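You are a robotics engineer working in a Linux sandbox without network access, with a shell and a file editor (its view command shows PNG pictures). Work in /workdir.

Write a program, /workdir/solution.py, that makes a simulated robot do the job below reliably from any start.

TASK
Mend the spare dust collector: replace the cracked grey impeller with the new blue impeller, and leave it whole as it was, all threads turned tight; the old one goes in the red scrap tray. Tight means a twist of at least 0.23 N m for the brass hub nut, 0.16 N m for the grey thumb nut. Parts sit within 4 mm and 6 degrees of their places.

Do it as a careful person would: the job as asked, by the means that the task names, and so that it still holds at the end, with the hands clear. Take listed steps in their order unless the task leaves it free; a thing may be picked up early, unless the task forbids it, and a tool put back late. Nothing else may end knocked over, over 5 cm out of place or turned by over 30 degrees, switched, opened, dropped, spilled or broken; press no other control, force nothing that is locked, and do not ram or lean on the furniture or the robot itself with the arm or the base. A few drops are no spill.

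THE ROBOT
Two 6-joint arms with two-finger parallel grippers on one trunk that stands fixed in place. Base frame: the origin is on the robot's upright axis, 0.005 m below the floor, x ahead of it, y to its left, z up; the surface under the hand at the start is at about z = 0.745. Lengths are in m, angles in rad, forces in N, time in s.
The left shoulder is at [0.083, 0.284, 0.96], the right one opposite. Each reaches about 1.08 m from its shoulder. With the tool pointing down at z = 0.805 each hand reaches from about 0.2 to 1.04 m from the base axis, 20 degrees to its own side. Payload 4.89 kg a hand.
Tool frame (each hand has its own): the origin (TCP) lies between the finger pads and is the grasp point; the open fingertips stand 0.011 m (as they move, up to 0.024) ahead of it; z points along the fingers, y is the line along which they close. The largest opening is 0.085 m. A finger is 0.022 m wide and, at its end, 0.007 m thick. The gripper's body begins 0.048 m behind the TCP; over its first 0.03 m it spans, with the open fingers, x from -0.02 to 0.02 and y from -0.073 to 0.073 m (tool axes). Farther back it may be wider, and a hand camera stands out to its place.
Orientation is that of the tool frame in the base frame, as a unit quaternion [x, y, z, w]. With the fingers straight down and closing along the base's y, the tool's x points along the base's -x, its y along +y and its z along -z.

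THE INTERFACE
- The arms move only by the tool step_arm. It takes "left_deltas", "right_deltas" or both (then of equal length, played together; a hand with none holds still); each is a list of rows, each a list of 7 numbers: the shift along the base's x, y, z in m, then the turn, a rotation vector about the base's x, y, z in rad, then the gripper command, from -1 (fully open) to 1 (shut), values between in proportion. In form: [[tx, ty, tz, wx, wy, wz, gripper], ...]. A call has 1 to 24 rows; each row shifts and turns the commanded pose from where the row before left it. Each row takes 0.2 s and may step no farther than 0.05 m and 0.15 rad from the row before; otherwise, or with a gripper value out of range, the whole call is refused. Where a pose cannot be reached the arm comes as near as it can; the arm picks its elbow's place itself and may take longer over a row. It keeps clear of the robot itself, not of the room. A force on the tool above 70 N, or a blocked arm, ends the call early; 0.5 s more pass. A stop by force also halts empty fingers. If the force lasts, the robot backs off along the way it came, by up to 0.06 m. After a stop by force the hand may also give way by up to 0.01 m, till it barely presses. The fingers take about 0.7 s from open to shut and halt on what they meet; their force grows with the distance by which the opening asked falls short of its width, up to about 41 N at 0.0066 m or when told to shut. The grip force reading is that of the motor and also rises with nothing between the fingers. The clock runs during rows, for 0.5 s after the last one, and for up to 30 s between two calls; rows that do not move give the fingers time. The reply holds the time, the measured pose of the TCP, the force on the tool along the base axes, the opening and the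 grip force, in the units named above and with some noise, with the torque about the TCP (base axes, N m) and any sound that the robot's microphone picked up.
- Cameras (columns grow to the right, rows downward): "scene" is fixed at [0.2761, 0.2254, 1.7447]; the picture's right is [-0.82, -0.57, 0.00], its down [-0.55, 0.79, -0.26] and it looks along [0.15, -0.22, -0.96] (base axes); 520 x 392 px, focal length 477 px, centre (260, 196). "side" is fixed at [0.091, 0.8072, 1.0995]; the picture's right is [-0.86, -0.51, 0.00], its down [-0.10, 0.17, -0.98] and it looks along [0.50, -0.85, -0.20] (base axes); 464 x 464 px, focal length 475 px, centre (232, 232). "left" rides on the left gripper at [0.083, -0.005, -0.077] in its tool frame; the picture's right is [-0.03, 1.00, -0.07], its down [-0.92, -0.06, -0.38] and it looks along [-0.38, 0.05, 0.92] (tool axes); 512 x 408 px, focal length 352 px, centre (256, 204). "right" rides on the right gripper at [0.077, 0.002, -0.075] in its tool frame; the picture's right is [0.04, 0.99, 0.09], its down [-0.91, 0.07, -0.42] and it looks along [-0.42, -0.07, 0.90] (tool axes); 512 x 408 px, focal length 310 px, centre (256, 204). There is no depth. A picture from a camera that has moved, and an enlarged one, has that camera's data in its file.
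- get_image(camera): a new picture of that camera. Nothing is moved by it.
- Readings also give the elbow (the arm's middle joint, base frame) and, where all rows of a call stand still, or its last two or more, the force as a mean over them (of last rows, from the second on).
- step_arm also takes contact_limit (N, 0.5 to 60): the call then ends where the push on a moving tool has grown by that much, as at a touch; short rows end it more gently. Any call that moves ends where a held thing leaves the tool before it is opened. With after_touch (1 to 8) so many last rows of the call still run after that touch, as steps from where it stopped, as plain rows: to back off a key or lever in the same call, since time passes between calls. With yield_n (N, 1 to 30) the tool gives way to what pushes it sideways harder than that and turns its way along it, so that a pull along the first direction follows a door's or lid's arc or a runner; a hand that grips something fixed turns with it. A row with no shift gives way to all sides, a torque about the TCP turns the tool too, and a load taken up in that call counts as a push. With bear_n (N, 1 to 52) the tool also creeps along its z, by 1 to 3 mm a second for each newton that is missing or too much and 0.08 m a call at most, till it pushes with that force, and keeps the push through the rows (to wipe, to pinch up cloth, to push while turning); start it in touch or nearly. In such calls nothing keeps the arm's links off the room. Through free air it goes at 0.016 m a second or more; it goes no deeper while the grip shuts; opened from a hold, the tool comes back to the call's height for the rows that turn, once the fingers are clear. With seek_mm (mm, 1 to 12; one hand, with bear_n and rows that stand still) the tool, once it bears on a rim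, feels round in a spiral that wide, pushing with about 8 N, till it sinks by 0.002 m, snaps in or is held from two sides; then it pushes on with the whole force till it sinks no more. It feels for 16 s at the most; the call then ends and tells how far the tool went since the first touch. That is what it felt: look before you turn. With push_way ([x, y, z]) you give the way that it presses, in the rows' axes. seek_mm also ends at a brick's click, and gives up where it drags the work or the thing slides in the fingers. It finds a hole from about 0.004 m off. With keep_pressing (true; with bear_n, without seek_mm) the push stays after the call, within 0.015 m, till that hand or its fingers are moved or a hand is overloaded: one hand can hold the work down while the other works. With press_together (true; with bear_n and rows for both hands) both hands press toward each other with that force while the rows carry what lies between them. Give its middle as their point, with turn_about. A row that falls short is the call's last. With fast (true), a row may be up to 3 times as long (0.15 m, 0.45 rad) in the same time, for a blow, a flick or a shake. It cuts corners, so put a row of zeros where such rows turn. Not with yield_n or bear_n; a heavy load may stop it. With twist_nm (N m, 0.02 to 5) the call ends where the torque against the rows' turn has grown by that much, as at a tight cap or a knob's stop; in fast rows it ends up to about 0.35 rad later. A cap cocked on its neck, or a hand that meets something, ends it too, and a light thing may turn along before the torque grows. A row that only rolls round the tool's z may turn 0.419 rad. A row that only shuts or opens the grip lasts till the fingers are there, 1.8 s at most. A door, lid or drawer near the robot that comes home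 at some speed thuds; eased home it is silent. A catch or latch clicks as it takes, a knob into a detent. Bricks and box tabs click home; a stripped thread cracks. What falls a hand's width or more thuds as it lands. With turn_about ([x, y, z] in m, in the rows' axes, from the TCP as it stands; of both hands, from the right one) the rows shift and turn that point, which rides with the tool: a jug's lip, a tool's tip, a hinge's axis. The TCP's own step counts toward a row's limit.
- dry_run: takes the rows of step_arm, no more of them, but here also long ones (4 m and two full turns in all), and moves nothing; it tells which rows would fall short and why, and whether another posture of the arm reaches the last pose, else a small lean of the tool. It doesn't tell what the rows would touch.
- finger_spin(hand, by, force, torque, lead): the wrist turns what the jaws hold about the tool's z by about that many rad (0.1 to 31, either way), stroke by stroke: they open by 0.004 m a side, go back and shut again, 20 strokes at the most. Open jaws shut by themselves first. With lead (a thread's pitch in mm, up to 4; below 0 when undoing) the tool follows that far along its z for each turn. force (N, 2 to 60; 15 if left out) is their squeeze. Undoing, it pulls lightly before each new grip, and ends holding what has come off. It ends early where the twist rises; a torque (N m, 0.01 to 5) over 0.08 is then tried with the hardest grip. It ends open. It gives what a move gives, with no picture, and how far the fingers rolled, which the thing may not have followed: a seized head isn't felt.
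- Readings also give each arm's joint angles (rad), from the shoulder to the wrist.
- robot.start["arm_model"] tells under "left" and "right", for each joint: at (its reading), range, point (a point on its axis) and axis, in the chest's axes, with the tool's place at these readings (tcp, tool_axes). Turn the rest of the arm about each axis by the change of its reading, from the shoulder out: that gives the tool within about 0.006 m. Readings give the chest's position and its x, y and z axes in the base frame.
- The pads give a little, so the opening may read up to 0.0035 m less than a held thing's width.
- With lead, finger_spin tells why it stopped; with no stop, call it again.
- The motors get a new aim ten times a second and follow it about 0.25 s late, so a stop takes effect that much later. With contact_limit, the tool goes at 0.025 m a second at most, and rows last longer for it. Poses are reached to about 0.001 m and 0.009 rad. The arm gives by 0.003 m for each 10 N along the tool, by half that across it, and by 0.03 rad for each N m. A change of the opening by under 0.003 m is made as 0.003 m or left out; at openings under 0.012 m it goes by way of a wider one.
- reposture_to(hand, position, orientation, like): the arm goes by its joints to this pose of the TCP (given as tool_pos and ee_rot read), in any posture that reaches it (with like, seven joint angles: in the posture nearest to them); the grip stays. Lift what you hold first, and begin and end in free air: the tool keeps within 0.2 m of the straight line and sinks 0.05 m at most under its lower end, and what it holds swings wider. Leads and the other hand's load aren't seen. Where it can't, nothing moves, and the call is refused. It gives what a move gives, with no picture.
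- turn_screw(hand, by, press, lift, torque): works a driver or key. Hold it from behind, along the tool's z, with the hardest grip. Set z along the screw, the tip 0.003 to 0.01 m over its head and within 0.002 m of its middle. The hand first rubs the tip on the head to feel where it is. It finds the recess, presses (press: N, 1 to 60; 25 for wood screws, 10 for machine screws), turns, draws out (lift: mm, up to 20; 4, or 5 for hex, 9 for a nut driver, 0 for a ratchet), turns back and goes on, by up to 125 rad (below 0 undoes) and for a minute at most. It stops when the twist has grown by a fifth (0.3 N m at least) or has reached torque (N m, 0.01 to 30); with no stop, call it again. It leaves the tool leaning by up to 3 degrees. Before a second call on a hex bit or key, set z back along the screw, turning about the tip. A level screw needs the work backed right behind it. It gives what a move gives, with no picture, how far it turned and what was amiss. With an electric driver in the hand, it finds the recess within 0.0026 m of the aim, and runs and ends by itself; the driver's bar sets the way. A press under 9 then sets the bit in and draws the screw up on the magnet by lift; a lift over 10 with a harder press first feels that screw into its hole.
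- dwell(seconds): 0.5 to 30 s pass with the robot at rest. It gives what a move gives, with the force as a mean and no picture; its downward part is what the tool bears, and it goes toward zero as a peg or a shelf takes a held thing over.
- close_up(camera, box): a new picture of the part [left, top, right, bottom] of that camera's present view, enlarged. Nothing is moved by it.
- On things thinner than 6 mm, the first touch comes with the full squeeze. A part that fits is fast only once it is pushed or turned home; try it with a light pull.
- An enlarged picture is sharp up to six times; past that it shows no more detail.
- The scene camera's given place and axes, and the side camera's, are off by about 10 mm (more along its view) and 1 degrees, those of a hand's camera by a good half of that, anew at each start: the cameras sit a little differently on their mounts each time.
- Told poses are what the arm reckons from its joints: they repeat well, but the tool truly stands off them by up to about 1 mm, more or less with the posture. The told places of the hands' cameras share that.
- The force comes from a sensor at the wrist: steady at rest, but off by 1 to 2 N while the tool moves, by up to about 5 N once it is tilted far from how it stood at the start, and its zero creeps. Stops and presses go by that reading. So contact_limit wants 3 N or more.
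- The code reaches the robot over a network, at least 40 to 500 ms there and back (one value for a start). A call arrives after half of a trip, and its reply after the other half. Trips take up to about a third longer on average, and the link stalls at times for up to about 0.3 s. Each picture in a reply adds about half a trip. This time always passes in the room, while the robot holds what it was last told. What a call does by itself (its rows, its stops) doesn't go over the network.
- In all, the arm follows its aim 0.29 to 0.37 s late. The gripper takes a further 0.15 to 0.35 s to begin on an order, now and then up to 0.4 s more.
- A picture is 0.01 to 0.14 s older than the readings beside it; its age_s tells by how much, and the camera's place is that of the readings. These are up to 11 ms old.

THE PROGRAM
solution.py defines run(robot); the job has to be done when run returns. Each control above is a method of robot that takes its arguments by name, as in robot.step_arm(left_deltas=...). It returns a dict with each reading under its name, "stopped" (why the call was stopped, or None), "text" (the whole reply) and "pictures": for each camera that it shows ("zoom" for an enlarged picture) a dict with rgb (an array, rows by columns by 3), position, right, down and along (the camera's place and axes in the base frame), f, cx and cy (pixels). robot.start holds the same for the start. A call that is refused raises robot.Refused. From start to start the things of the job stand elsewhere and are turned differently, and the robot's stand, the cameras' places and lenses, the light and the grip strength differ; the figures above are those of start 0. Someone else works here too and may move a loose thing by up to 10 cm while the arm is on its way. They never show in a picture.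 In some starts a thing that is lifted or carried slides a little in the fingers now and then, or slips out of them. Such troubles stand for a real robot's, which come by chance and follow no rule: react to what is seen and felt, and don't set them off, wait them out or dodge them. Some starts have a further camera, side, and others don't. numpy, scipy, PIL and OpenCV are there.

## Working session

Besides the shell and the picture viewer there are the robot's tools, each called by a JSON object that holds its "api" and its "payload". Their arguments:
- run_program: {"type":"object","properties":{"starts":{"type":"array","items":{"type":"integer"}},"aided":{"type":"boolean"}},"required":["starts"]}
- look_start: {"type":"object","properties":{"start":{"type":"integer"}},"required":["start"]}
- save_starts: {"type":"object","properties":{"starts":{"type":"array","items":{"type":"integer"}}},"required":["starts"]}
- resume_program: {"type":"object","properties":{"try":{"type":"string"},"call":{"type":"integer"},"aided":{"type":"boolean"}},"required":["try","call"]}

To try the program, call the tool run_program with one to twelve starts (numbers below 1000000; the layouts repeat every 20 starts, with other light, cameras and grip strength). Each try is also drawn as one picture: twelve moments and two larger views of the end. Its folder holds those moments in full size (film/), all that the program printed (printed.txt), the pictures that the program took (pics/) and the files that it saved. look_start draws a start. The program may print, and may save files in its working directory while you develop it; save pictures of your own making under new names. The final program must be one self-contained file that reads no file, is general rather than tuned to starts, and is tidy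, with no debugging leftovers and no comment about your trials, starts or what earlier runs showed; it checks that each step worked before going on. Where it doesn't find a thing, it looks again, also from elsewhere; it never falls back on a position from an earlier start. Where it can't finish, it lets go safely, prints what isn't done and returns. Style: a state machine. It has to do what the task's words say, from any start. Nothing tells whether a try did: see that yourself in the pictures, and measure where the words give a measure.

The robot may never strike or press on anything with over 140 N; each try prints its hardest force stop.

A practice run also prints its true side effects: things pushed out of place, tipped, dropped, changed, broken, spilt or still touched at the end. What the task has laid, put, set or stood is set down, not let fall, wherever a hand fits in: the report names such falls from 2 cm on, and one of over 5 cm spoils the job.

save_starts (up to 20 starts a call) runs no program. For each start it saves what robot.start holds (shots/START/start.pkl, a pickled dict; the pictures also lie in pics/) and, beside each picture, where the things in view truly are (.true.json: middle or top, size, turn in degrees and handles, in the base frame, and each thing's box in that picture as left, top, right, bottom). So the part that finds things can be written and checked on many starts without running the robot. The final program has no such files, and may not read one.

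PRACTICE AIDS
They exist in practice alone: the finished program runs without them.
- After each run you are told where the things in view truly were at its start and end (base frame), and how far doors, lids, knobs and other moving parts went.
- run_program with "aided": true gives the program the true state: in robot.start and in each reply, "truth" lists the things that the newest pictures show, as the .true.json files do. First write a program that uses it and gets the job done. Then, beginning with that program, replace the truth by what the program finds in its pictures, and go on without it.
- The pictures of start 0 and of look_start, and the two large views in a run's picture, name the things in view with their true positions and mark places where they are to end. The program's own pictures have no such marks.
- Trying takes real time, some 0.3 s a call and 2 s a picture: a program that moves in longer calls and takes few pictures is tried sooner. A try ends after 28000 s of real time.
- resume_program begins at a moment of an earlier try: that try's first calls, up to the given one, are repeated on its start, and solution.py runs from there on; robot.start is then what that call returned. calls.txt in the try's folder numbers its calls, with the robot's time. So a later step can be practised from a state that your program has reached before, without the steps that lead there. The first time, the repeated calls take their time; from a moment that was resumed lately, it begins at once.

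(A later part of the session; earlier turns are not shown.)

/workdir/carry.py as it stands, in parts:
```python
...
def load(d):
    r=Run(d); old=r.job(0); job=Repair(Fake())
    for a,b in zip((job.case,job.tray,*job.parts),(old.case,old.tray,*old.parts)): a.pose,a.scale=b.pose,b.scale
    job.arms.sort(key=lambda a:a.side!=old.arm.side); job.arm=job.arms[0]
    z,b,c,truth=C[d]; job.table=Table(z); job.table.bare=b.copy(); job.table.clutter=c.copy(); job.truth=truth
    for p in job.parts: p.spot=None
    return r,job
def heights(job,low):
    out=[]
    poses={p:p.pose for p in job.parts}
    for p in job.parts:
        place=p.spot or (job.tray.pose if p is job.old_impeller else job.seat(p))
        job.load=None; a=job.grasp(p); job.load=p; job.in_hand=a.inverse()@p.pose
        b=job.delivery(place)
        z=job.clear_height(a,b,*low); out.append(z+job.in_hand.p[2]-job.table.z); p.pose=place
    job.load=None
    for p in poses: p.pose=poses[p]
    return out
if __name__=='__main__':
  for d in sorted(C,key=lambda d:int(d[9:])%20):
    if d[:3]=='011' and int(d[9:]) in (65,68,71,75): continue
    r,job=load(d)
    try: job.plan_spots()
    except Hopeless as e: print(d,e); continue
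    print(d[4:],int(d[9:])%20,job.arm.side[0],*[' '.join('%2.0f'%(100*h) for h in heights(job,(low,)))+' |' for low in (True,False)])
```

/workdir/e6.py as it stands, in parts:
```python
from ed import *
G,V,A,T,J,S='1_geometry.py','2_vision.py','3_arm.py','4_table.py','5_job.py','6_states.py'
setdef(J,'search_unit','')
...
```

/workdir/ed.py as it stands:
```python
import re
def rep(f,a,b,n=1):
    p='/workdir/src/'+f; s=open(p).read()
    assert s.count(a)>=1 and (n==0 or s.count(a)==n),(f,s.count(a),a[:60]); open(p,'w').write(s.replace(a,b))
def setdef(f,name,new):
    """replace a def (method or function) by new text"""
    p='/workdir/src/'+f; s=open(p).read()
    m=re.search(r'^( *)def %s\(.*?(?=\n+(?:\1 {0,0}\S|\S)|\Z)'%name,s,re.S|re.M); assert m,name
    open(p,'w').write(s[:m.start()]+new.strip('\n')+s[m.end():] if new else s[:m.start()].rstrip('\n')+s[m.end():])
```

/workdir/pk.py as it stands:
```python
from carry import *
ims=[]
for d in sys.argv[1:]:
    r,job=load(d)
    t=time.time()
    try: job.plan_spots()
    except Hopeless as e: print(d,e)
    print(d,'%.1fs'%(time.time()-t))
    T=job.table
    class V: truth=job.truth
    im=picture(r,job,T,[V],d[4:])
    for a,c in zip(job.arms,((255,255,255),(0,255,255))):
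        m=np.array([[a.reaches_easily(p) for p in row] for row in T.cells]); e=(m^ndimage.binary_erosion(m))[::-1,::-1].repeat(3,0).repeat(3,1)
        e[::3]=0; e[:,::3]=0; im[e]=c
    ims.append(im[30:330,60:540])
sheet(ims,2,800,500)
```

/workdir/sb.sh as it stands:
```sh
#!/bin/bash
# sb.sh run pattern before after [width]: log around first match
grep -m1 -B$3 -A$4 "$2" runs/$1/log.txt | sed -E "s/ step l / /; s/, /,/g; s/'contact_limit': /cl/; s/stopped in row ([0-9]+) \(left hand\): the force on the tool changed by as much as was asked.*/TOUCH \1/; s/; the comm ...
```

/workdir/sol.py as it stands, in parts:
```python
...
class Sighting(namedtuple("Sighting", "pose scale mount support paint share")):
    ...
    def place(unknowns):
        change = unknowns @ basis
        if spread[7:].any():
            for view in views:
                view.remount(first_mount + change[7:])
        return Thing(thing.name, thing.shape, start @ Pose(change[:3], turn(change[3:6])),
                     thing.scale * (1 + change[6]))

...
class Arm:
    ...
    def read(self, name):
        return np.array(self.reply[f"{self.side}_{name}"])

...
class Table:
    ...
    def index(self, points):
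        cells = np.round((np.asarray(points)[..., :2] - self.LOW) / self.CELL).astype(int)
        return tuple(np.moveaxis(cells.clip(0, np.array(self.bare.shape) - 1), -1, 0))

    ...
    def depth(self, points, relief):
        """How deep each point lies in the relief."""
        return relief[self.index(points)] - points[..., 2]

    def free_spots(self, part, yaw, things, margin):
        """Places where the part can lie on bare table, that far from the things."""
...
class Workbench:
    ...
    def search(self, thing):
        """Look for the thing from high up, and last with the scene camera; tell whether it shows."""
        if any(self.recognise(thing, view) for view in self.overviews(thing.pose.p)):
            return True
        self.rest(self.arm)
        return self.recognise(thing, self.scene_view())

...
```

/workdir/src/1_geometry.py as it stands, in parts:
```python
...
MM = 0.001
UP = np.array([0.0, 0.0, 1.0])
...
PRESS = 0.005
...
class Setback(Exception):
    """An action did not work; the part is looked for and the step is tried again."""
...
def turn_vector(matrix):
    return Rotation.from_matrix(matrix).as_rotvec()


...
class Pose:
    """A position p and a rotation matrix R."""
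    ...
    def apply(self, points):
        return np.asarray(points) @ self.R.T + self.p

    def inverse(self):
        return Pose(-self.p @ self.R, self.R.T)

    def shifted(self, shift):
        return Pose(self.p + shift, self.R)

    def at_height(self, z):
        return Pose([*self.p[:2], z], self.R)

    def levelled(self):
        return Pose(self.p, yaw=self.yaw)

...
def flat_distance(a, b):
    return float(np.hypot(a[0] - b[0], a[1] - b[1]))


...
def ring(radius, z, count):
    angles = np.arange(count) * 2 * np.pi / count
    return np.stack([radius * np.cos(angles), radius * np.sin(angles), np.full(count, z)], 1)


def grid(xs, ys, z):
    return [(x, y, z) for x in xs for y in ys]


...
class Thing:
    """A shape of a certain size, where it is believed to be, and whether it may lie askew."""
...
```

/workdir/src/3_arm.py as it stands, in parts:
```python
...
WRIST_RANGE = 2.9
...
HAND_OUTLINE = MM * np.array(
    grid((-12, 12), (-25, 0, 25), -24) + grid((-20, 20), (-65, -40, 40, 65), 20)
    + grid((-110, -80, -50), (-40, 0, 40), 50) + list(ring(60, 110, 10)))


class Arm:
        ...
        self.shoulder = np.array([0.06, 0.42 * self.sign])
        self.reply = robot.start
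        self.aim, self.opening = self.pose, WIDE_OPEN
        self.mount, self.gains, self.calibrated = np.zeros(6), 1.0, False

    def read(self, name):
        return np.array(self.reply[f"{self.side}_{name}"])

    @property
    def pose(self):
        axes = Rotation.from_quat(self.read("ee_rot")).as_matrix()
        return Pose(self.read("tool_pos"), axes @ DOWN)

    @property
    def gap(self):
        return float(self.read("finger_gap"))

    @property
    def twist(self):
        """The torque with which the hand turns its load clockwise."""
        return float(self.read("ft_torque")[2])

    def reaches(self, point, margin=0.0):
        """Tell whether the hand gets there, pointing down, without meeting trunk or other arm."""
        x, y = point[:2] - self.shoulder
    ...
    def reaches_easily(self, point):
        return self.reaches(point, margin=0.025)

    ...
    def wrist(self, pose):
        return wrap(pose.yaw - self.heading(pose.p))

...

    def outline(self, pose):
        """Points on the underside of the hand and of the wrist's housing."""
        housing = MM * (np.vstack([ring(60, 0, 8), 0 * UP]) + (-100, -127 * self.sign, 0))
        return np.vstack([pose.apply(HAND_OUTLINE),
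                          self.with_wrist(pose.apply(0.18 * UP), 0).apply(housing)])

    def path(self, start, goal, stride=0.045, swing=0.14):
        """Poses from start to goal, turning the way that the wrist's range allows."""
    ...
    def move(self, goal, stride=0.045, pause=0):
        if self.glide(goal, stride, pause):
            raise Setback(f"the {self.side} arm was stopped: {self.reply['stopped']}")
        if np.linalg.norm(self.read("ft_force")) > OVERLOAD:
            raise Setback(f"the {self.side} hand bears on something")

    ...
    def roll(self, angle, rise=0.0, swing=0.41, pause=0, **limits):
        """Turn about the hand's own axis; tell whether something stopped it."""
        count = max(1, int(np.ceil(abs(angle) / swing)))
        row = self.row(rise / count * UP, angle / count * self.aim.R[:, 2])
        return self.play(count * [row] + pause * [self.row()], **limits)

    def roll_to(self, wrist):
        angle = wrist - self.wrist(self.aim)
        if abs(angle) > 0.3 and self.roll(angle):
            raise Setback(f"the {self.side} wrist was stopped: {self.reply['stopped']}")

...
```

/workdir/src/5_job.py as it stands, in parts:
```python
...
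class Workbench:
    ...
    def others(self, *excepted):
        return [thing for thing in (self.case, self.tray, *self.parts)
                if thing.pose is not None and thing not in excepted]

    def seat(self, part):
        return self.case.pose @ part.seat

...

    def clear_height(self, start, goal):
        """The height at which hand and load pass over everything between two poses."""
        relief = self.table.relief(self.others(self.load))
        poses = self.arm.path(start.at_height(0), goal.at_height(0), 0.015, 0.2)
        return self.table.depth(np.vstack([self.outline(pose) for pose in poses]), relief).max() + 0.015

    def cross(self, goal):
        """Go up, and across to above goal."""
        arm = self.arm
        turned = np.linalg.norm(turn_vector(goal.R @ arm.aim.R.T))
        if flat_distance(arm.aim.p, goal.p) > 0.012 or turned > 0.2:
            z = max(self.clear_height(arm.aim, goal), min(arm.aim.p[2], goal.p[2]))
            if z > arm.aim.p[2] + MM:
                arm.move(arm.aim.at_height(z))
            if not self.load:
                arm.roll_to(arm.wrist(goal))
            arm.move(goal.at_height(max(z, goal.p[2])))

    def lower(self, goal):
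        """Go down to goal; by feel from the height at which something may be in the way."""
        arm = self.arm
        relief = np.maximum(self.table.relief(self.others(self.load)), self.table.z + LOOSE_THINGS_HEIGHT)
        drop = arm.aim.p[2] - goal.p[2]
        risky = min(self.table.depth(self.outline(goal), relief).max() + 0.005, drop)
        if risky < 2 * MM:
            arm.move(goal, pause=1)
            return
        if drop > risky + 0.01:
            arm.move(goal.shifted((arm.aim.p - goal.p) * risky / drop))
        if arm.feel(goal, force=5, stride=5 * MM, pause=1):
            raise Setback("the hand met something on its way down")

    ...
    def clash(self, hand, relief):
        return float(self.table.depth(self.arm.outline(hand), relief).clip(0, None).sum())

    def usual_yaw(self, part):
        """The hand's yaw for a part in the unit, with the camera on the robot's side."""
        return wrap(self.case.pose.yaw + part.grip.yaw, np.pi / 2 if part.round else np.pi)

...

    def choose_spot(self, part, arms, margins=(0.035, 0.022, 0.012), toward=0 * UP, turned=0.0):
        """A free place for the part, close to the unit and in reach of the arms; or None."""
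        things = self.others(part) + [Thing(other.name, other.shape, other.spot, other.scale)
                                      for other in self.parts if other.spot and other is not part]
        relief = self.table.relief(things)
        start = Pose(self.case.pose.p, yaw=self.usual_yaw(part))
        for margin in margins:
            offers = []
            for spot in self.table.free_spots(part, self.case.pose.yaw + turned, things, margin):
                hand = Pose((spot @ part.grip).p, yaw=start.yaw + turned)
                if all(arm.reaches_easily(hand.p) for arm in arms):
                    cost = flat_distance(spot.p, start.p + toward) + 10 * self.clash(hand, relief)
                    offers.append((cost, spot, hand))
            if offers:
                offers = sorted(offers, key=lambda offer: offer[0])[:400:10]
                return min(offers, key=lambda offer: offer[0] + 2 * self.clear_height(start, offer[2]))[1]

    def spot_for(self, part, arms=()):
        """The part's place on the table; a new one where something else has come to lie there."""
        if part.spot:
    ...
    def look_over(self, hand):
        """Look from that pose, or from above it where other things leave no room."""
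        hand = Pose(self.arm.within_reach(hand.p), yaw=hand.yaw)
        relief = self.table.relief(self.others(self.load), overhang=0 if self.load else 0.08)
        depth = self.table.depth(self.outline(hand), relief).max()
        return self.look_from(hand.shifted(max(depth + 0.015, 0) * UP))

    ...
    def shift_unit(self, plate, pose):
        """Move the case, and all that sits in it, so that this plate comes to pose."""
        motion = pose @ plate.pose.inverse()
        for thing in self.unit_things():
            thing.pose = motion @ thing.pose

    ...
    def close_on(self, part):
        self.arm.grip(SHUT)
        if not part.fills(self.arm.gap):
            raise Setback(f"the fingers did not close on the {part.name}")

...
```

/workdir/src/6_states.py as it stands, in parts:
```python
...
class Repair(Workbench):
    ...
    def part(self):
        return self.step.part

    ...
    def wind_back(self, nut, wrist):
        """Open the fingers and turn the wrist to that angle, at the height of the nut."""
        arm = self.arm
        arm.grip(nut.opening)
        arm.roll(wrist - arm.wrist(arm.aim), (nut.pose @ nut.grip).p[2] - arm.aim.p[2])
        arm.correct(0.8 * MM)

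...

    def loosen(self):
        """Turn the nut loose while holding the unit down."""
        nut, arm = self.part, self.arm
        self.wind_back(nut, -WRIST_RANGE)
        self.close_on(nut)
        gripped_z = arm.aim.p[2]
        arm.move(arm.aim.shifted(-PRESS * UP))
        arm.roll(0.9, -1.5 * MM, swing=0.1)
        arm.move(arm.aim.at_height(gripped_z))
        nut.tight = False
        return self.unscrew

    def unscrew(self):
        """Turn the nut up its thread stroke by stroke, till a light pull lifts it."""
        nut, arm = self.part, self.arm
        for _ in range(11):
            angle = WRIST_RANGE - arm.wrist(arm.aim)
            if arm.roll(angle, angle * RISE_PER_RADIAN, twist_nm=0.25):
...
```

View /workdir/runs/015_start101/film.png

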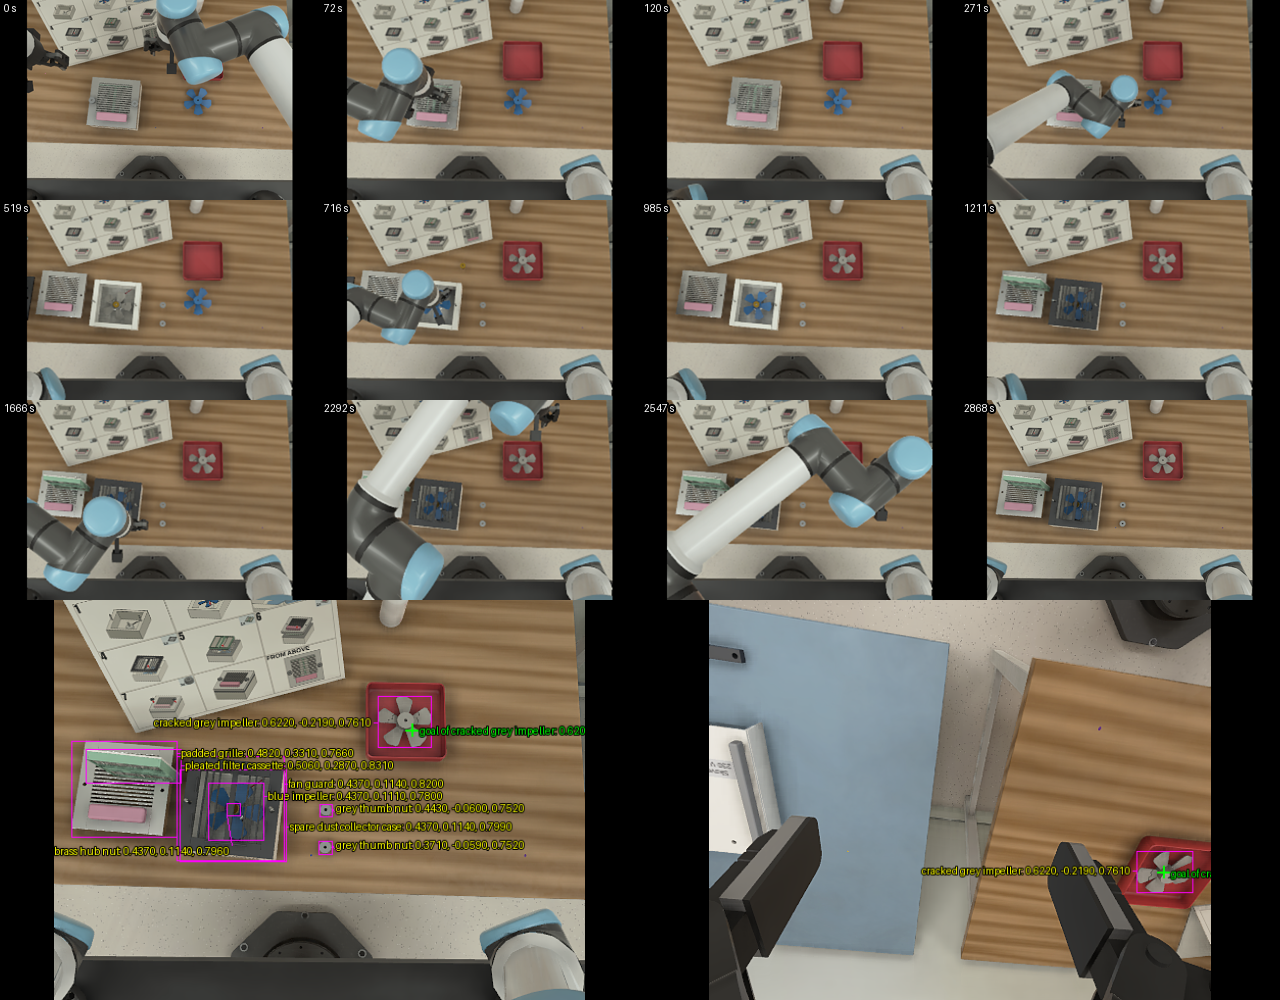

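```bash
cd /workdir && ./sb.sh 015_start105 "does not turn freely" 16 1 215 | grep -v "^ T\|^ fit"; echo ....; grep -B2 "does not turn freely" runs/015_start105/log.txt | grep "#" | sed -E 's/ step l//; s/, /,/g; s/stopped in row ([0-9]+).*/STOP \1/' | cut -c1-170 | tail -7; grep "T grey thumb\|T spare" runs/015_start105/log.txt | head -30 | cut -c7-90
```

```text
 #74 150 n2 d[-0.7,-0.4,-25.0] w0.00 [0.406,0.1932,0.9074] y23.4 t0.5 F [-0.1,-0.3,0.2] T [0.03,-0.01,0.0] g 0.0345 0.1 
 #75 pic left
 #76 152 n1 d[-0.1,-0.1,-27.7] w-0.00 [0.4062,0.1932,0.88] y23.4 t0.6 F [0.8,-0.8,0.2] T [0.11,0.12,0.0] g 0.0345 0.1 
 #77 153 n3 d[-0.0,-0.0,-8.7] w0.00 {cl5} [0.4061,0.1932,0.8708] y23.4 t0.5 F [0.9,-0.8,1.3] T [0.11,0.14,0.01] g 0.0345 0.0 
 #78 154 n4 d[0.0,0.0,-13.6] w-0.00 {cl3.0} [0.4062,0.193,0.8578] y23.4 t0.5 F [0.3,-0.8,-0.2] T [0.1,0.05,0.0] g 0.0345 0.0 
 #79 155 n1 d[0.0,0.0,0.0] w0.00 [0.4061,0.1931,0.8577] y23.4 t0.5 F [0.8,-1.2,-0.3] T [0.15,0.12,0.0] g 0.0345 0.1 
 #80 156 n1 d[-0.3,0.1,-0.0] w0.00 [0.406,0.193,0.8578] y23.4 t0.1 F [0.3,-1.6,0.0] T [0.22,0.04,0.01] g 0.0345 0.1 
STATE loosen take off first thumb nut t=156 call=80 cpu=44
 #81 159 n9 d[0.0,0.0,0.0] w-3.56 [0.4053,0.1927,0.8577] y179.7 t0.1 F [0.2,-0.2,-0.3] T [0.03,0.04,0.0] g 0.0345 0.0 
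 #82 160 n1 d[0.0,0.0,0.0] w0.00 [0.4051,0.1933,0.8577] y179.5 t0.2 F [-0.3,-1.0,2.6] T [0.45,0.02,-0.11] g 0.0235 50.8 
 #83 161 n1 d[0.0,0.0,-5.0] w0.00 [0.4051,0.1933,0.8576] y179.5 t0.1 F [-3.5,1.4,15.1] T [-0.16,0.14,0.13] g 0.0235 50.7 
 #84 164 n9 d[0.0,0.0,-1.5] w0.90 [0.4062,0.1929,0.8548] y-129.9 t0.0 F [0.3,2.3,12.0] T [-0.04,-0.06,-0.52] g 0.0235 50.6 
 #85 165 n1 d[0.0,0.0,6.5] w0.00 [0.4046,0.1931,0.8548] y-129.0 t0.2 F [1.3,-1.8,0.6] T [0.06,0.1,0.05] g 0.0235 50.8 
STATE unscrew take off first thumb nut t=165 call=85 cpu=44
 #86 166 n12 d[0.0,0.0,0.8] w4.90 {'twist_nm': 0.25} [0.4052,0.1931,0.8549] y-121.5 t0.1 F [0.4,0.0,-0.4] T [0.03,0.02,-0.16] g 0.0232 50.7 stopped in row 2 (left hand): the torque grew by the amount asked
Setback: the first thumb nut does not turn freely
STATE recover take off first thumb nut t=166 call=86 cpu=44
....
  #86 166 n12 d[0.0,0.0,0.8] w4.90 {'twist_nm': 0.25} [0.4052,0.1931,0.8549] y-121.5 t0.1 F [0.4,0.0,-0.4] T [0.03,0.02,-0.16] g 0.0232 50.7 STOP 2
  #112 198 n12 d[0.0,0.0,0.8] w4.90 {'twist_nm': 0.25} [0.4048,0.1929,0.8551] y-127.4 t0.3 F [1.8,-1.2,0.1] T [0.17,0.3,0.31] g 0.0232 51.0 STOP 2
  #148 244 n12 d[0.0,0.0,0.8] w4.90 {'twist_nm': 0.25} [0.4029,0.1918,0.8554] y-126.1 t0.1 F [2.0,-1.1,0.4] T [-0.04,0.06,0.06] g 0.0232 51.0 STOP 2
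  #184 289 n12 d[0.0,0.0,0.8] w4.90 {'twist_nm': 0.25} [0.4007,0.1905,0.8562] y-124.5 t0.1 F [1.8,-0.2,-1.2] T [-0.01,0.13,0.17] g 0.0232 50.7 STOP 2
  #220 335 n12 d[0.0,0.0,0.8] w4.90 {'twist_nm': 0.25} [0.3998,0.1899,0.8562] y-123.5 t0.2 F [0.5,-0.3,0.0] T [-0.04,0.26,-0.22] g 0.0232 50.5 STOP 2
  #256 380 n12 d[0.0,0.0,0.8] w4.90 {'twist_nm': 0.25} [0.398,0.1884,0.856] y-128.0 t0.1 F [3.7,-0.6,0.3] T [0.02,0.15,0.49] g 0.0232 50.8 STOP 2
  #293 427 n12 d[0.0,0.0,0.8] w4.90 {'twist_nm': 0.25} [0.3957,0.1871,0.8569] y-127.8 t0.3 F [-0.5,-0.4,1.5] T [0.19,0.22,0.38] g 0.0235 50.6 STOP 2
T spare dust collector case [0.437, 0.123, 0.786] -66.0 0 [0.731, 0.84]
T grey thumb nut [0.406, 0.193, 0.837] -66.0 0 [0.83, 0.843]
T grey thumb nut [0.468, 0.052, 0.837] -66.0 0 [0.83, 0.843]
T spare dust collector case [0.443, 0.126, 0.786] -60.0 0 [0.731, 0.84]
T grey thumb nut [0.405, 0.193, 0.837] -93.0 0 [0.83, 0.843]
T grey thumb nut [0.481, 0.059, 0.837] -60.0 0 [0.83, 0.843]
T spare dust collector case [0.44, 0.124, 0.786] -62.0 0 [0.731, 0.84]
T grey thumb nut [0.404, 0.192, 0.837] -94.0 0 [0.83, 0.843]
T grey thumb nut [0.477, 0.056, 0.837] -61.0 0 [0.83, 0.843]
T spare dust collector case [0.437, 0.122, 0.786] -63.0 0 [0.731, 0.84]
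T grey thumb nut [0.403, 0.191, 0.837] -95.0 0 [0.83, 0.843]
T grey thumb nut [0.472, 0.053, 0.837] -63.0 0 [0.83, 0.843]
T spare dust collector case [0.437, 0.122, 0.786] -62.0 0 [0.731, 0.84]
T grey thumb nut [0.401, 0.191, 0.837] -93.0 0 [0.83, 0.843]
T grey thumb nut [0.473, 0.054, 0.837] -62.0 0 [0.83, 0.843]
T spare dust collector case [0.435, 0.121, 0.786] -63.0 0 [0.731, 0.84]
T grey thumb nut [0.399, 0.189, 0.837] -93.0 0 [0.83, 0.843]
T grey thumb nut [0.47, 0.052, 0.837] -62.0 0 [0.83, 0.843]
T spare dust collector case [0.43, 0.118, 0.786] -65.0 0 [0.731, 0.84]
T grey thumb nut [0.398, 0.188, 0.837] -94.0 0 [0.83, 0.843]
T grey thumb nut [0.463, 0.048, 0.837] -64.0 0 [0.83, 0.843]
T spare dust collector case [0.43, 0.118, 0.786] -64.0 0 [0.731, 0.84]
T grey thumb nut [0.396, 0.187, 0.837] -76.0 0 [0.83, 0.843]
T grey thumb nut [0.463, 0.049, 0.837] -64.0 0 [0.83, 0.843]
T spare dust collector case [0.429, 0.118, 0.786] -64.0 0 [0.731, 0.84]
T grey thumb nut [0.29, 0.08, 0.737] -11.0 0 [0.731, 0.744]
T grey thumb nut [0.51, -0.041, 0.737] -13.0 0 [0.731, 0.744]
T spare dust collector case [0.428, 0.119, 0.786] -62.0 0 [0.731, 0.84]
T spare dust collector case [0.429, 0.117, 0.786] -62.0 0 [0.731, 0.84]
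T spare dust collector case [0.429, 0.118, 0.786] -62.0 0 [0.731, 0.84]
```

```bash
cd /workdir && cat > loos.py <<'EOF'
import re,glob,sys
for f in sorted(glob.glob('runs/%s/log.txt'%sys.argv[1])):
    L=open(f).read().split('\n'); out=[]
    for i,l in enumerate(L):
        if ' w0.90 ' in l and 'd[0.0, 0.0, -1.5]' in l:
            g=lambda l:(eval(re.search(r' F (\[.*?\])',l)[1]),eval(re.search(r' T (\[.*?\])',l)[1]),float(l.split(' g ')[1].split()[1]))
            a,b,c=g(L[i-2]),g(L[i-1]),g(l)
            out.append('%5.2f %5.2f(%2.0f) %5.2f(%2.0f)'%(a[1][2],b[1][2],b[0][2],c[1][2],c[0][2]))
    if out: print(f[14:-8].rjust(3),'g%2.0f'%c[2],' | '.join(out[:10]))
EOF
python3 loos.py '01[45]_start*'
```

```text
 85 g62  0.01  0.07(14) -0.02(20) |  0.08  0.11(14)  0.00(18) |  0.08  0.01(14)  0.01(20)
 88 g54  0.10  0.15(13)  0.00(17) |  0.06  0.11(13)  0.00(16) | -0.07  0.03(14) -0.02(17)
 90 g65  0.12 -0.01(12) -0.03(16) |  0.08  0.07(12)  0.00(17) |  0.15 -0.14(10) -0.05(17)
 91 g66  0.10  0.08(15) -0.02(21) | -0.10 -0.13(12) -0.04(17) |  0.09  0.15(13) -0.04(17)
 92 g75  0.12  0.12(14) -0.03(18) | -0.03 -0.04(10) -0.01(17) |  0.02  0.13(12) -0.02(17)
 93 g55  0.13  0.04(12) -0.02(17) | -0.13 -0.09(11)  0.01(16) | -0.14 -0.11(12) -0.02(18)
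 94 g50 -0.16 -0.06(12) -0.02(16) |  0.02 -0.09(12)  0.00(17) | -0.22 -0.05( 9) -0.03(15)
 96 g48 -0.03  0.06(12)  0.00(17) |  0.05  0.00(11)  0.03(15) |  0.19  0.14(13) -0.01(17)
 97 g56 -0.11  0.10(14) -0.03(18) | -0.09  0.12(12) -0.03(15) | -0.15 -0.16(11) -0.05(17)
 98 g48 -0.09 -0.11(12) -0.01(20) |  0.08  0.14(15)  0.00(18) | -0.01 -0.21(14) -0.01(19)
 99 g45  0.01 -0.09(13) -0.02(19) | -0.06  0.05(14) -0.04(16) | -0.19 -0.24(12) -0.04(20)
100 g56 -0.13 -0.17(11) -0.02(18) | -0.01  0.15(13) -0.02(15) | -0.01  0.18(14) -0.03(17)
101 g86 -0.13  0.00(14) -0.03(18) |  0.14 -0.08(11) -0.05(17) | -0.19  0.19(17) -0.05(18)
102 g47  0.06 -0.06(13) -0.03(18) | -0.09 -0.04(12) -0.04(17) | -0.07  0.04(12) -0.03(14)
103 g81 -0.03 -0.10(12) -0.03(17) | -0.15 -0.15(12) -0.01(18) | -0.24 -0.04(12) -0.01(20)
104 g55 -0.15 -0.16(11) -0.04(18) |  0.07 -0.15( 8) -0.03(16) | -0.11 -0.07(12) -0.04(18)
105 g51 -0.11  0.13(15) -0.52(12) | -0.22  0.20(15) -0.38(14) |  0.26 -0.01(15) -0.37(12) |  0.30  0.19(14) -0.39(12) | -0.23  0.09(14) -0.36(13) | -0.08  0.13(14) -0.37(12) |  0.03 -0.12(13) -0.34(12) |  0.26  0.23(15) -0.02(19) |  0.13 -0.06(12) -0.03(18) |  0.00  0.02(14) -0.03(20)
106 g47  0.11  0.03(14) -0.01(19) |  0.00  0.01(11) -0.04(17) | -0.09  0.00(13) -0.03(18)
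107 g68  0.06  0.00(10) -0.04(16) |  0.13  0.05(11) -0.02(14) |  0.00  0.01(13) -0.02(16)
108 g48  0.14  0.13(13)  0.00(18) |  0.12  0.05(12) -0.02(17) |  0.07 -0.02(14) -0.02(19)
109 g94  0.12  0.07(17) -0.02(19) |  0.03 -0.02(13) -0.01(18) |  0.17 -0.20(14) -0.02(19)
111 g45 -0.12 -0.03(14)  0.01(19) |  0.16 -0.02(12)  0.00(17) |  0.21  0.21(15)  0.00(20)
115 g35  0.01 -0.08( 8) -0.02(12) |  0.09  0.08(10) -0.02(13) | -0.11  0.03( 9) -0.02(12)
```

```bash
cd /workdir && grep -n "STATE.*fit blue\|^Setback" runs/015_start105/log.txt | sed -n '8,30p' | cut -c1-100
```

```text
1150:STATE inspect fit blue impeller t=921 call=557 cpu=68
1155:STATE pick_up fit blue impeller t=924 call=560 cpu=68
1168:STATE line_up fit blue impeller t=939 call=571 cpu=69
1195:STATE insert fit blue impeller t=944 call=575 cpu=69
1203:STATE inspect fit blue impeller t=958 call=582 cpu=69
1209:STATE pick_up fit blue impeller t=959 call=584 cpu=69
1223:STATE line_up fit blue impeller t=977 call=596 cpu=69
1248:STATE insert fit blue impeller t=978 call=598 cpu=70
1264:STATE inspect fit blue impeller t=1007 call=613 cpu=70
1271:STATE pick_up fit blue impeller t=1009 call=615 cpu=70
1281:STATE line_up fit blue impeller t=1023 call=623 cpu=70
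1307:Setback: the unit cannot be made out
1308:STATE recover fit blue impeller t=1025 call=625 cpu=70
1310:STATE lay_down fit blue impeller t=1028 call=626 cpu=71
1316:STATE inspect fit blue impeller t=1042 call=631 cpu=71
1334:STATE pick_up fit blue impeller t=1052 call=640 cpu=71
1346:STATE line_up fit blue impeller t=1067 call=650 cpu=71
1373:STATE insert fit blue impeller t=1071 call=654 cpu=71
1773:Setback: the blue impeller does not go onto its seat
1774:STATE recover fit blue impeller t=1290 call=791 cpu=76
1776:STATE lay_down fit blue impeller t=1293 call=792 cpu=76
1783:STATE inspect fit blue impeller t=1308 call=798 cpu=76
1803:STATE pick_up fit blue impeller t=1321 call=809 cpu=76
```

```bash
cd /workdir && sed -n '1150,1272p' runs/015_start105/log.txt | grep -v "dof6\|dof4" | sed -E "s/ step l / /; s/, /,/g; s/'contact_limit': /cl/; s/stopped in row ([0-9]+).*/TOUCH \1/; s/ sc [0-9.]+//; s/ +/ /g; s/ T \[[^]]*\] g/ g/; s/blue impeller/bi/; s/spare dust collector //" | cut -c1-135
```

```text
STATE inspect fit bi t=921 call=557 cpu=68
 #558 922 n5 d[-153.8,136.8,-4.7] w-0.23 [0.3437,-0.1006,0.8862] y-21.4 t0.2 F [0.7,-1.3,0.8] g 0.0444 0.0 
 #559 924 n2 d[0.0,0.0,0.0] w0.00 [0.3437,-0.1007,0.8863] y-21.4 t0.2 F [1.0,-1.0,0.3] g 0.0444 0.1 
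 #560 pic left
 fit bi #560 dof3 [ 0.3439 -0.1 0.731 ] yaw 5.1 tilt 0.0 sup 0.96 paint 1.00 share 1.00 moved [-0.3 0.5 0. ]
STATE pick_up fit bi t=924 call=560 cpu=68
 #561 928 n16 d[-0.3,0.5,-70.0] w-0.00 {cl5} [0.3437,-0.1007,0.8159] y-21.4 t0.2 F [0.6,-0.3,0.9] g 0.0444 0.1 
 #562 pic left
 fit bi #562 dof3 [ 0.3438 -0.1 0.731 ] yaw 5.1 tilt 0.0 sup 0.87 paint 1.00 share 0.93 moved [-0.2 0. 0. ]
 #563 930 n9 d[-0.2,0.0,-35.2] w-0.00 {cl5} [0.3437,-0.1007,0.7807] y-21.4 t0.3 F [0.6,-1.0,1.5] g 0.0444 0.0 
 #564 931 n1 d[0.0,0.5,0.2] w-0.01 [0.3431,-0.0999,0.781] y-21.9 t0.3 F [0.4,-1.2,0.3] g 0.0444 0.0 
 #565 933 n4 d[0.0,0.0,-14.8] w-0.00 {cl3.0} [0.3432,-0.0997,0.7663] y-21.9 t0.3 F [0.6,-0.5,0.0] g 0.0444 0.1 
 #566 934 n1 d[0.0,0.0,0.0] w-0.00 [0.3431,-0.0997,0.7662] y-21.9 t0.3 F [0.7,-0.8,0.1] g 0.0444 0.1 
 #567 935 n1 d[0.5,-0.2,-0.1] w-0.00 [0.3436,-0.1008,0.7663] y-21.9 t0.4 F [-0.1,-0.7,-0.3] g 0.0444 0.0 
 #568 936 n1 d[0.1,0.5,-0.1] w-0.00 [0.3439,-0.0994,0.7663] y-21.9 t0.2 F [0.0,-0.3,-0.3] g 0.0444 0.1 
 #569 937 n1 d[-0.1,-0.4,-0.1] w-0.00 [0.3437,-0.0996,0.7662] y-21.9 t0.2 F [0.0,-0.6,-0.2] g 0.0444 0.0 
 #570 938 n1 d[0.0,0.0,0.0] w0.00 [0.3438,-0.0996,0.7663] y-21.9 t0.1 F [-0.2,0.0,0.6] g 0.0336 50.2 
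 #571 939 n2 d[0.0,0.0,6.0] w0.00 {cl7} [0.344,-0.1003,0.7716] y-21.9 t0.2 F [0.3,-1.1,-0.7] g 0.0336 50.7 
STATE line_up fit bi t=939 call=571 cpu=69
 #572 941 n3 d[0.0,0.0,124.6] w0.00 [0.3441,-0.1001,0.8966] y-21.9 t0.3 F [1.0,-1.3,0.0] g 0.0336 51.0 
 #573 943 n6 d[84.5,219.3,4.9] w0.08 [0.4284,0.119,0.9013] y-17.1 t0.4 F [1.0,-1.8,0.5] g 0.0336 50.5 
 #574 944 n2 d[0.0,0.0,0.0] w0.00 [0.4283,0.1187,0.9012] y-17.1 t0.4 F [1.1,-1.6,0.7] g 0.0336 51.1 
 #575 pic left
 T bi [0.432,0.119,0.877] 10.0 0 [0.865,0.888]
 fit bi #575 dof3 [0.4284 0.1188 0.8659] yaw 10.0 tilt 0.3 sup 0.84 paint 1.00 share 0.68 moved [0.2 0.4 0. ]
 fit case #575 dof3 [0.4281 0.1189 0.731 ] yaw -62.1 tilt 2.6 sup 0.86 paint 1.00 share 0.51 moved [-0.1 0.1 0. ]
STATE insert fit bi t=944 call=575 cpu=69
 #576 946 n1 d[-0.0,-0.0,-10.4] w-0.00 [0.4282,0.1187,0.8906] y-17.1 t0.4 F [0.3,-0.4,0.4] g 0.0336 50.7 
 #577 949 n15 d[-0.3,-0.2,-66.2] w-0.00 {cl5} [0.4287,0.1186,0.8251] y-17.1 t0.4 F [0.7,-1.8,0.9] g 0.0336 50.3 
 #578 950 n1 d[0.0,0.0,0.0] w0.00 [0.4287,0.1186,0.8252] y-17.1 t0.4 F [0.2,-1.6,1.0] g 0.0336 50.4 
 #579 951 n1 d[-0.5,0.3,-0.2] w-0.00 [0.4283,0.1196,0.8249] y-17.1 t0.4 F [0.8,-2.1,0.7] g 0.0336 50.6 
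 #580 952 n1 d[-0.2,-0.4,0.0] w-0.00 [0.4277,0.1193,0.8248] y-17.6 t0.3 F [0.7,-1.6,0.2] g 0.0336 50.6 
 #581 956 n19 d[0.0,0.0,-43.3] w0.00 {cl3.0} [0.4281,0.1192,0.7898] y-17.6 t0.3 F [0.3,-0.7,1.4] g 0.0336 50.8 TOUCH 18
 #582 958 n1 d[0.0,0.0,0.0] w0.00 [0.428,0.1192,0.7898] y-17.6 t0.3 F [0.2,-0.8,0.5] g 0.0447 0.0 
STATE inspect fit bi t=958 call=582 cpu=69
 #583 959 n4 d[0.2,-0.0,119.8] w0.00 [0.428,0.1189,0.91] y-17.6 t0.3 F [0.7,-0.9,0.5] g 0.0447 0.1 
 #584 pic left
 T bi [0.431,0.119,0.765] 9.0 0 [0.755,0.776]
 fit case #584 dof3 [0.4281 0.1187 0.731 ] yaw -62.1 tilt 4.4 sup 0.78 paint 1.00 share 0.84 moved [-0.1 -0.2 0. ]
 fit bi #584 dof3 [0.4279 0.119 0.755 ] yaw 9.7 tilt 0.0 sup 0.93 paint 1.00 share 1.00 moved [-0.4 0.2 0. ]
STATE pick_up fit bi t=959 call=584 cpu=69
 #585 960 n1 d[-0.1,-0.1,-23.0] w0.00 [0.4283,0.1185,0.8864] y-17.1 t0.4 F [-0.1,-1.1,1.0] g 0.0447 0.1 
 #586 963 n11 d[-0.2,-0.1,-46.4] w0.00 {cl5} [0.4285,0.118,0.8409] y-17.1 t0.3 F [0.5,-2.1,0.3] g 0.0447 0.1 
 #587 pic left
 fit bi #587 dof3 [0.4277 0.1193 0.755 ] yaw 9.6 tilt 0.0 sup 0.92 paint 1.00 share 0.93 moved [-0.2 0.3 0. ]
 #588 966 n9 d[-0.2,0.3,-35.2] w-0.00 {cl5} [0.4286,0.1182,0.8058] y-17.1 t0.3 F [0.9,-1.2,0.7] g 0.0447 0.0 
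 #589 967 n1 d[-0.6,0.7,-0.6] w-0.00 [0.4271,0.1189,0.8048] y-17.6 t0.3 F [0.9,-1.3,0.9] g 0.0447 0.1 
 #590 968 n4 d[0.0,0.0,-14.8] w0.00 {cl3.0} [0.4272,0.119,0.7903] y-17.6 t0.3 F [0.8,-1.4,0.7] g 0.0447 0.0 
 #591 969 n1 d[0.0,0.0,0.0] w0.00 [0.4272,0.119,0.7903] y-17.6 t0.3 F [0.6,-1.3,0.9] g 0.0447 0.1 
 #592 970 n1 d[0.3,0.2,-0.1] w0.00 [0.4272,0.119,0.7903] y-17.6 t0.3 F [0.5,-1.4,0.4] g 0.0447 0.1 
 #593 971 n1 d[0.3,0.2,-0.1] w0.00 [0.4281,0.1197,0.7902] y-17.1 t0.6 F [-0.2,-1.6,0.8] g 0.0447 0.1 
 #594 972 n1 d[-0.3,-0.3,-0.0] w-0.00 [0.428,0.1197,0.7903] y-17.0 t0.3 F [0.0,-1.6,0.5] g 0.0447 0.0 
 #595 974 n1 d[0.0,0.0,0.0] w0.00 [0.4277,0.1193,0.7898] y-17.1 t0.3 F [0.7,-0.8,0.6] g 0.0336 50.6 
 #596 977 n10 d[0.0,0.0,36.6] w0.00 {cl7} [0.4276,0.1192,0.8266] y-17.1 t0.3 F [1.2,-0.4,0.0] g 0.0336 50.8 
STATE line_up fit bi t=977 call=596 cpu=69
 #597 978 n3 d[0.4,-0.5,85.3] w0.01 [0.4277,0.1192,0.9119] y-16.7 t0.2 F [1.4,-0.8,-1.1] g 0.0336 50.8 
 #598 pic left
 T bi [0.431,0.119,0.887] 10.0 0 [0.876,0.899]
 fit bi #598 dof3 [0.4276 0.1193 0.8771] yaw 10.3 tilt 0.3 sup 0.81 paint 1.00 share 0.68 moved [ 0.1 0.1 -0. ]
 fit case #598 dof3 [0.4287 0.1161 0.731 ] yaw -62.1 tilt 7.7 sup 0.87 paint 0.00 share 0.53 moved [ 0.6 -2.6 0. ]
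STATE insert fit bi t=978 call=598 cpu=70
 #599 984 n19 d[0.5,-2.7,-89.0] w-0.00 {cl5} [0.4283,0.1173,0.8238] y-16.7 t0.2 F [1.1,-0.9,0.6] g 0.0336 51.0 
 #600 984 n1 d[0.0,0.0,0.0] w0.00 [0.4283,0.1173,0.8238] y-16.7 t0.2 F [1.0,-1.0,0.7] g 0.0336 50.5 
 #601 985 n1 d[0.2,-0.8,-0.5] w-0.00 [0.4285,0.1167,0.8232] y-17.2 t0.4 F [1.0,-1.7,0.3] g 0.0336 50.9 
 #602 986 n1 d[0.1,-0.4,-0.1] w0.00 [0.4286,0.1166,0.8231] y-17.2 t0.3 F [1.6,-1.3,0.3] g 0.0336 50.4 
 #603 988 n18 d[0.0,0.0,-42.7] w0.00 {cl3.0} [0.428,0.1162,0.8206] y-17.2 t0.3 F [0.4,-1.7,1.2] g 0.0336 50.8 TOUCH 4
 #604 991 n13 d[0.0,0.0,-2.2] w0.00 [0.4281,0.1169,0.8196] y-17.1 t0.3 F [-0.5,1.7,4.6] g 0.0336 50.6 
 #605 992 n1 d[0.1,0.7,1.2] w-0.00 [0.428,0.1171,0.8196] y-17.2 t0.3 F [0.8,-1.4,1.2] g 0.0336 50.7 
 #606 993 n17 d[0.0,0.0,-39.2] w0.00 {cl3.0} [0.428,0.1173,0.8193] y-17.2 t0.3 F [1.0,-1.4,0.7] g 0.0336 50.8 TOUCH 3
 #607 996 n13 d[0.0,0.0,-2.2] w0.00 [0.4286,0.1174,0.8171] y-17.2 t0.3 F [-0.5,-0.3,0.2] g 0.0336 51.0 
 #608 997 n1 d[0.6,0.1,0.0] w0.00 [0.4286,0.1174,0.8171] y-17.2 t0.3 F [-0.9,-0.2,-0.1] g 0.0336 50.6 
 #609 999 n16 d[0.0,0.0,-36.7] w0.00 {cl3.0} [0.4285,0.1175,0.8047] y-17.2 t0.3 F [0.8,-1.6,-0.3] g 0.0336 51.1 TOUCH 8
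 #610 1003 n13 d[0.0,0.0,-2.2] w0.00 [0.4288,0.1175,0.8027] y-17.2 t0.2 F [-1.6,-1.2,-0.5] g 0.0336 50.6 
 #611 1004 n1 d[0.3,0.0,0.2] w0.00 [0.4288,0.1175,0.8027] y-17.2 t0.2 F [-2.3,-1.5,-0.3] g 0.0336 50.3 
 #612 1006 n10 d[0.0,0.0,-22.3] w0.00 {cl3.0} [0.4289,0.1179,0.7902] y-17.2 t0.3 F [0.9,-1.1,0.4] g 0.0336 50.6 TOUCH 8
 #613 1007 n1 d[0.0,0.0,0.0] w0.00 [0.4289,0.1179,0.7902] y-17.2 t0.3 F [0.8,-1.0,0.7] g 0.0447 0.0 
STATE inspect fit bi t=1007 call=613 cpu=70
 #614 1009 n4 d[0.1,0.0,120.4] w-0.00 [0.4294,0.1173,0.9105] y-17.2 t0.3 F [1.2,-1.3,0.3] g 0.0447 0.1 
 #615 pic left
 T case [0.429,0.117,0.786] -62.0 0 [0.731,0.84]
 T bi [0.432,0.118,0.765] 9.0 0 [0.755,0.776]
 fit case #615 dof3 [0.4321 0.117 0.731 ] yaw -62.2 tilt 13.3 sup 0.82 paint 0.00 share 0.93 moved [3.4 0.8 0. ]
 fit bi #615 dof3 [0.4295 0.1173 0.7534] yaw 9.7 tilt 0.0 sup 0.93 paint 1.00 share 1.00 moved [-2.8 -1.4 0. ]
STATE pick_up fit bi t=1009 call=615 cpu=70
 #616 1013 n16 d[0.6,-0.6,-72.1] w-0.00 {cl5} [0.4298,0.1172,0.8384] y-17.2 t0.3 F [0.8,-0.8,0.8] g 0.0447 0.0 
```

```bash
cd /workdir
python3 - <<'EOF'
from ed import *
rep('5_job.py','motion = pose @ plate.pose.inverse()','motion = (pose @ plate.pose.inverse()).levelled()')
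rep('1_geometry.py','''    @property
    def on_edge(self):''','''    @property
    def underside(self):
        if self.round:
            return np.vstack([ring(self.radius * share, 0, 16) for share in (0.5, 1)])
        steps = np.linspace(-1, 1, 7) * self.radius / np.sqrt(2)
        return np.array(grid(steps, steps, 0))

    @property
    def on_edge(self):''')
rep('3_arm.py','''    def outline(self, pose):
        """Points on the underside of the hand and of the wrist's housing."""
''','''    def outline(self, pose, cargo=NO_CARGO):
        """Points on the underside of the hand, of what it carries, and of the wrist's housing."""
''')
rep('3_arm.py','np.vstack([pose.apply(HAND_OUTLINE),\n','np.vstack([pose.apply(HAND_OUTLINE), pose.apply(cargo),\n')
rep('3_arm.py','''list(ring(60, 110, 10)))
''','''list(ring(60, 110, 10)))
NO_CARGO = np.zeros((0, 3))
''')
setdef('5_job.py','outline','''    @property
    def cargo(self):
        """The load's underside, in the hand's axes."""
        return self.in_hand.apply(self.load.underside) if self.load else NO_CARGO
''')
setdef('5_job.py','clear_height','''    def route(self, start, goal, cargo, relief):
        """A low way to above goal, straight or round one corner: its poses after start."""
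        arm = self.arm

        def height(*corners):
            points = [arm.outline(pose.at_height(0), cargo) for a, b in zip(corners, corners[1:])
                      for pose in arm.path(a, b, 0.015, 0.2)]
            return self.table.depth(np.vstack(points), relief).max() + 0.015

        start, goal = start.at_height(0), goal.at_height(0)
        z, way = height(start, goal), [goal]
        if len(cargo) and z > max(self.case.top + 0.07, height(start, start), height(goal, goal)) + 0.02:
            straight = arm.path(start, goal)
            for aside in np.vstack([ring(0.07, 0, 6), ring(0.14, 0, 8), ring(0.22, 0, 10)]):
                corner = straight[len(straight) // 2].shifted(aside)
                lower = height(start, corner, goal)
                if lower < z - 0.015 and arm.reaches_easily(corner.p):
                    z, way = lower, [corner, goal]
        return [pose.at_height(z) for pose in way]
''')
setdef('5_job.py','cross','''    def cross(self, goal):
        """Go up, and across to above goal."""
        arm = self.arm
        turned = np.linalg.norm(turn_vector(goal.R @ arm.aim.R.T))
        if flat_distance(arm.aim.p, goal.p) > 0.012 or turned > 0.2:
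            *corners, end = self.route(arm.aim, goal, self.cargo, self.table.relief(self.others(self.load)))
            z = max(end.p[2], min(arm.aim.p[2], goal.p[2]))
            if z > arm.aim.p[2] + MM:
                arm.move(arm.aim.at_height(z))
            if not self.load:
                arm.roll_to(arm.wrist(goal))
            for corner in corners:
                arm.move(corner.at_height(z))
            arm.move(goal.at_height(max(z, goal.p[2])))
''')
rep('5_job.py','self.table.depth(self.outline(goal), relief)','self.table.depth(arm.outline(goal, self.cargo), relief)')
rep('5_job.py','self.table.depth(self.outline(hand), relief)','self.table.depth(self.arm.outline(hand, self.cargo), relief)')
setdef('5_job.py','choose_spot','''    def choose_spot(self, part, arms, margins=(0.035, 0.022, 0.012), toward=0 * UP, turned=0.0):
        """A roomy place for the part, a short, low way from the unit and in the arms' reach; or None."""
        things = self.others(part) + [Thing(other.name, other.shape, other.spot, other.scale)
                                      for other in self.parts if other.spot and other is not part]
        relief = self.table.relief(things)
        start = Pose((self.seat(part) @ part.grip).p, yaw=self.usual_yaw(part))
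        cargo = (start.inverse() @ self.seat(part)).apply(part.underside)
        shortlist = []
        for margin in margins:
            offers = []
            for spot in self.table.free_spots(part, self.case.pose.yaw + turned, things, margin):
                hand = Pose((spot @ part.grip).p, yaw=start.yaw + turned)
                if all(arm.reaches_easily(hand.p) for arm in arms):
                    cramped = self.clash(hand, relief) - margin
                    offers.append((flat_distance(spot.p, self.case.pose.p + toward) + 10 * cramped, spot, hand))
            for cost, spot, hand in sorted(offers, key=lambda offer: offer[0])[:400:20]:
                shortlist.append((cost + 3 * self.route(start, hand, cargo, relief)[0].p[2], spot))
        return min(shortlist, key=lambda offer: offer[0])[1] if shortlist else None
''')
setdef('6_states.py','loosen','''    def loosen(self):
        """Turn the nut while holding the unit down, with a new grip each time, till it goes easily."""
        nut, arm = self.part, self.arm
        nut.tight = False
        for _ in range(12):
            self.wind_back(nut, -WRIST_RANGE)
            zero = arm.twist
            self.close_on(nut)
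            gripped_z = arm.aim.p[2]
            arm.move(arm.aim.shifted(-PRESS * UP))
            arm.roll(0.9, -1.5 * MM, swing=0.1)
            loose = abs(arm.twist - zero) < 0.15
            arm.move(arm.aim.at_height(gripped_z))
            if loose:
                return self.unscrew
        raise Setback(f"the {nut.name} does not come loose")
''')
EOF
./build.sh dev; grep -n "self.outline\|clear_height" src/*.py; python3 - <<'EOF'
s=open('/workdir/carry.py').read()
s=s.replace("z=job.clear_height(a,b,*low); out.append(z+job.in_hand.p[2]-job.table.z)","w=job.route(a,b,job.cargo,job.table.relief(job.others(p))); out.append('%2.0f%s'%(100*(w[0].p[2]+job.in_hand.p[2]-job.table.z),' *'[len(w)-1]))")
s=s[:s.index("    print(d[4:],int")]+"    print(d[4:],int(d[9:])%20,*heights(job,0),'%.0fs'%(time.time()-t0))\n"
s=s.replace("    r,job=load(d)\n    try","    r,job=load(d); t0=time.time()\n    try").replace("    if d[:3]=='011' and int(d[9:]) in (65,68,71,75): continue","    if int(d[9:])%20 in seen: continue\n    seen.add(int(d[9:])%20)").replace("if __name__","seen=set()\nif __name__")
open('/workdir/carry.py','w').write(s)
EOF
time python3 carry.py
```

```text
start60 0 13  13  12  12  12  12  12  12  3s
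start81 1 13  13  12  12  12  12  12  12  9s
start62 2 13  13  12  12  12  12* 12  12  6s
start63 3 13  13  12  12  12* 12  12  12  13s
start84 4 13  13  12  12  12  12  12  12  3s
start65 5 13  13  27* 13  13  13  13  13  8s
start66 6 13  13  12  12  12  12  12  12  3s
start87 7 13  13  13  13  13  13  13  13  3s
start68 8 13  13  12* 12  31  12  12  12  4s
start69 9 13  13  12  12  12  12  12  12  4s
start70 10 13  13  12  12  22* 12  12  12  5sTraceback (most recent call last):
  File "/workdir/carry.py", line 27, in <module>
    try: job.plan_spots()
         ~~~~~~~~~~~~~~^^
  File "/workdir/solution_dev", line 1206, in plan_spots
AttributeError: 'NoneType' object has no attribute 'p'

real	1m0.622s
user	1m0.623s
sys	0m0.084s
```

```bash
cd /workdir && sed -i "s/sorted(C,key=lambda d:int(d\[9:\])%20)/sorted(C,key=lambda d:(int(d[9:])%20,-int(d[:3])))/; s/^seen=set()/seen=set(range(int(sys.argv[1]))) if __name__=='__main__' else 0/" carry.py && python3 carry.py 10; python3 pk.py 014_start85 014_start88 014_start90 014_start92
```

```text
start90 10 13  13  12  12  12  12  12  12  6s
start91 11 14  14  13  13  13  13  13  13  3s
start92 12 13  13  12  12  12* 12  12  12  5s
start93 13 13  13  14  12  12* 12* 12  12  16s
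start94 14 13  13  12  12  12  12  12  12  4s
start95 15 13  13  12  12  12  12  12  12  2s
start96 16 13  13  12  12  12* 12  12  12  5s
start97 17 13  13  12  12  12  12  12  12  10s
start98 18 13  13  12  12  12* 12  12  12  6s
start99 19 13  13  13  13  14* 13  13  13  5s
014_start85 8.1s
014_start88 10.8s
014_start90 5.8s
014_start92 4.8s
```

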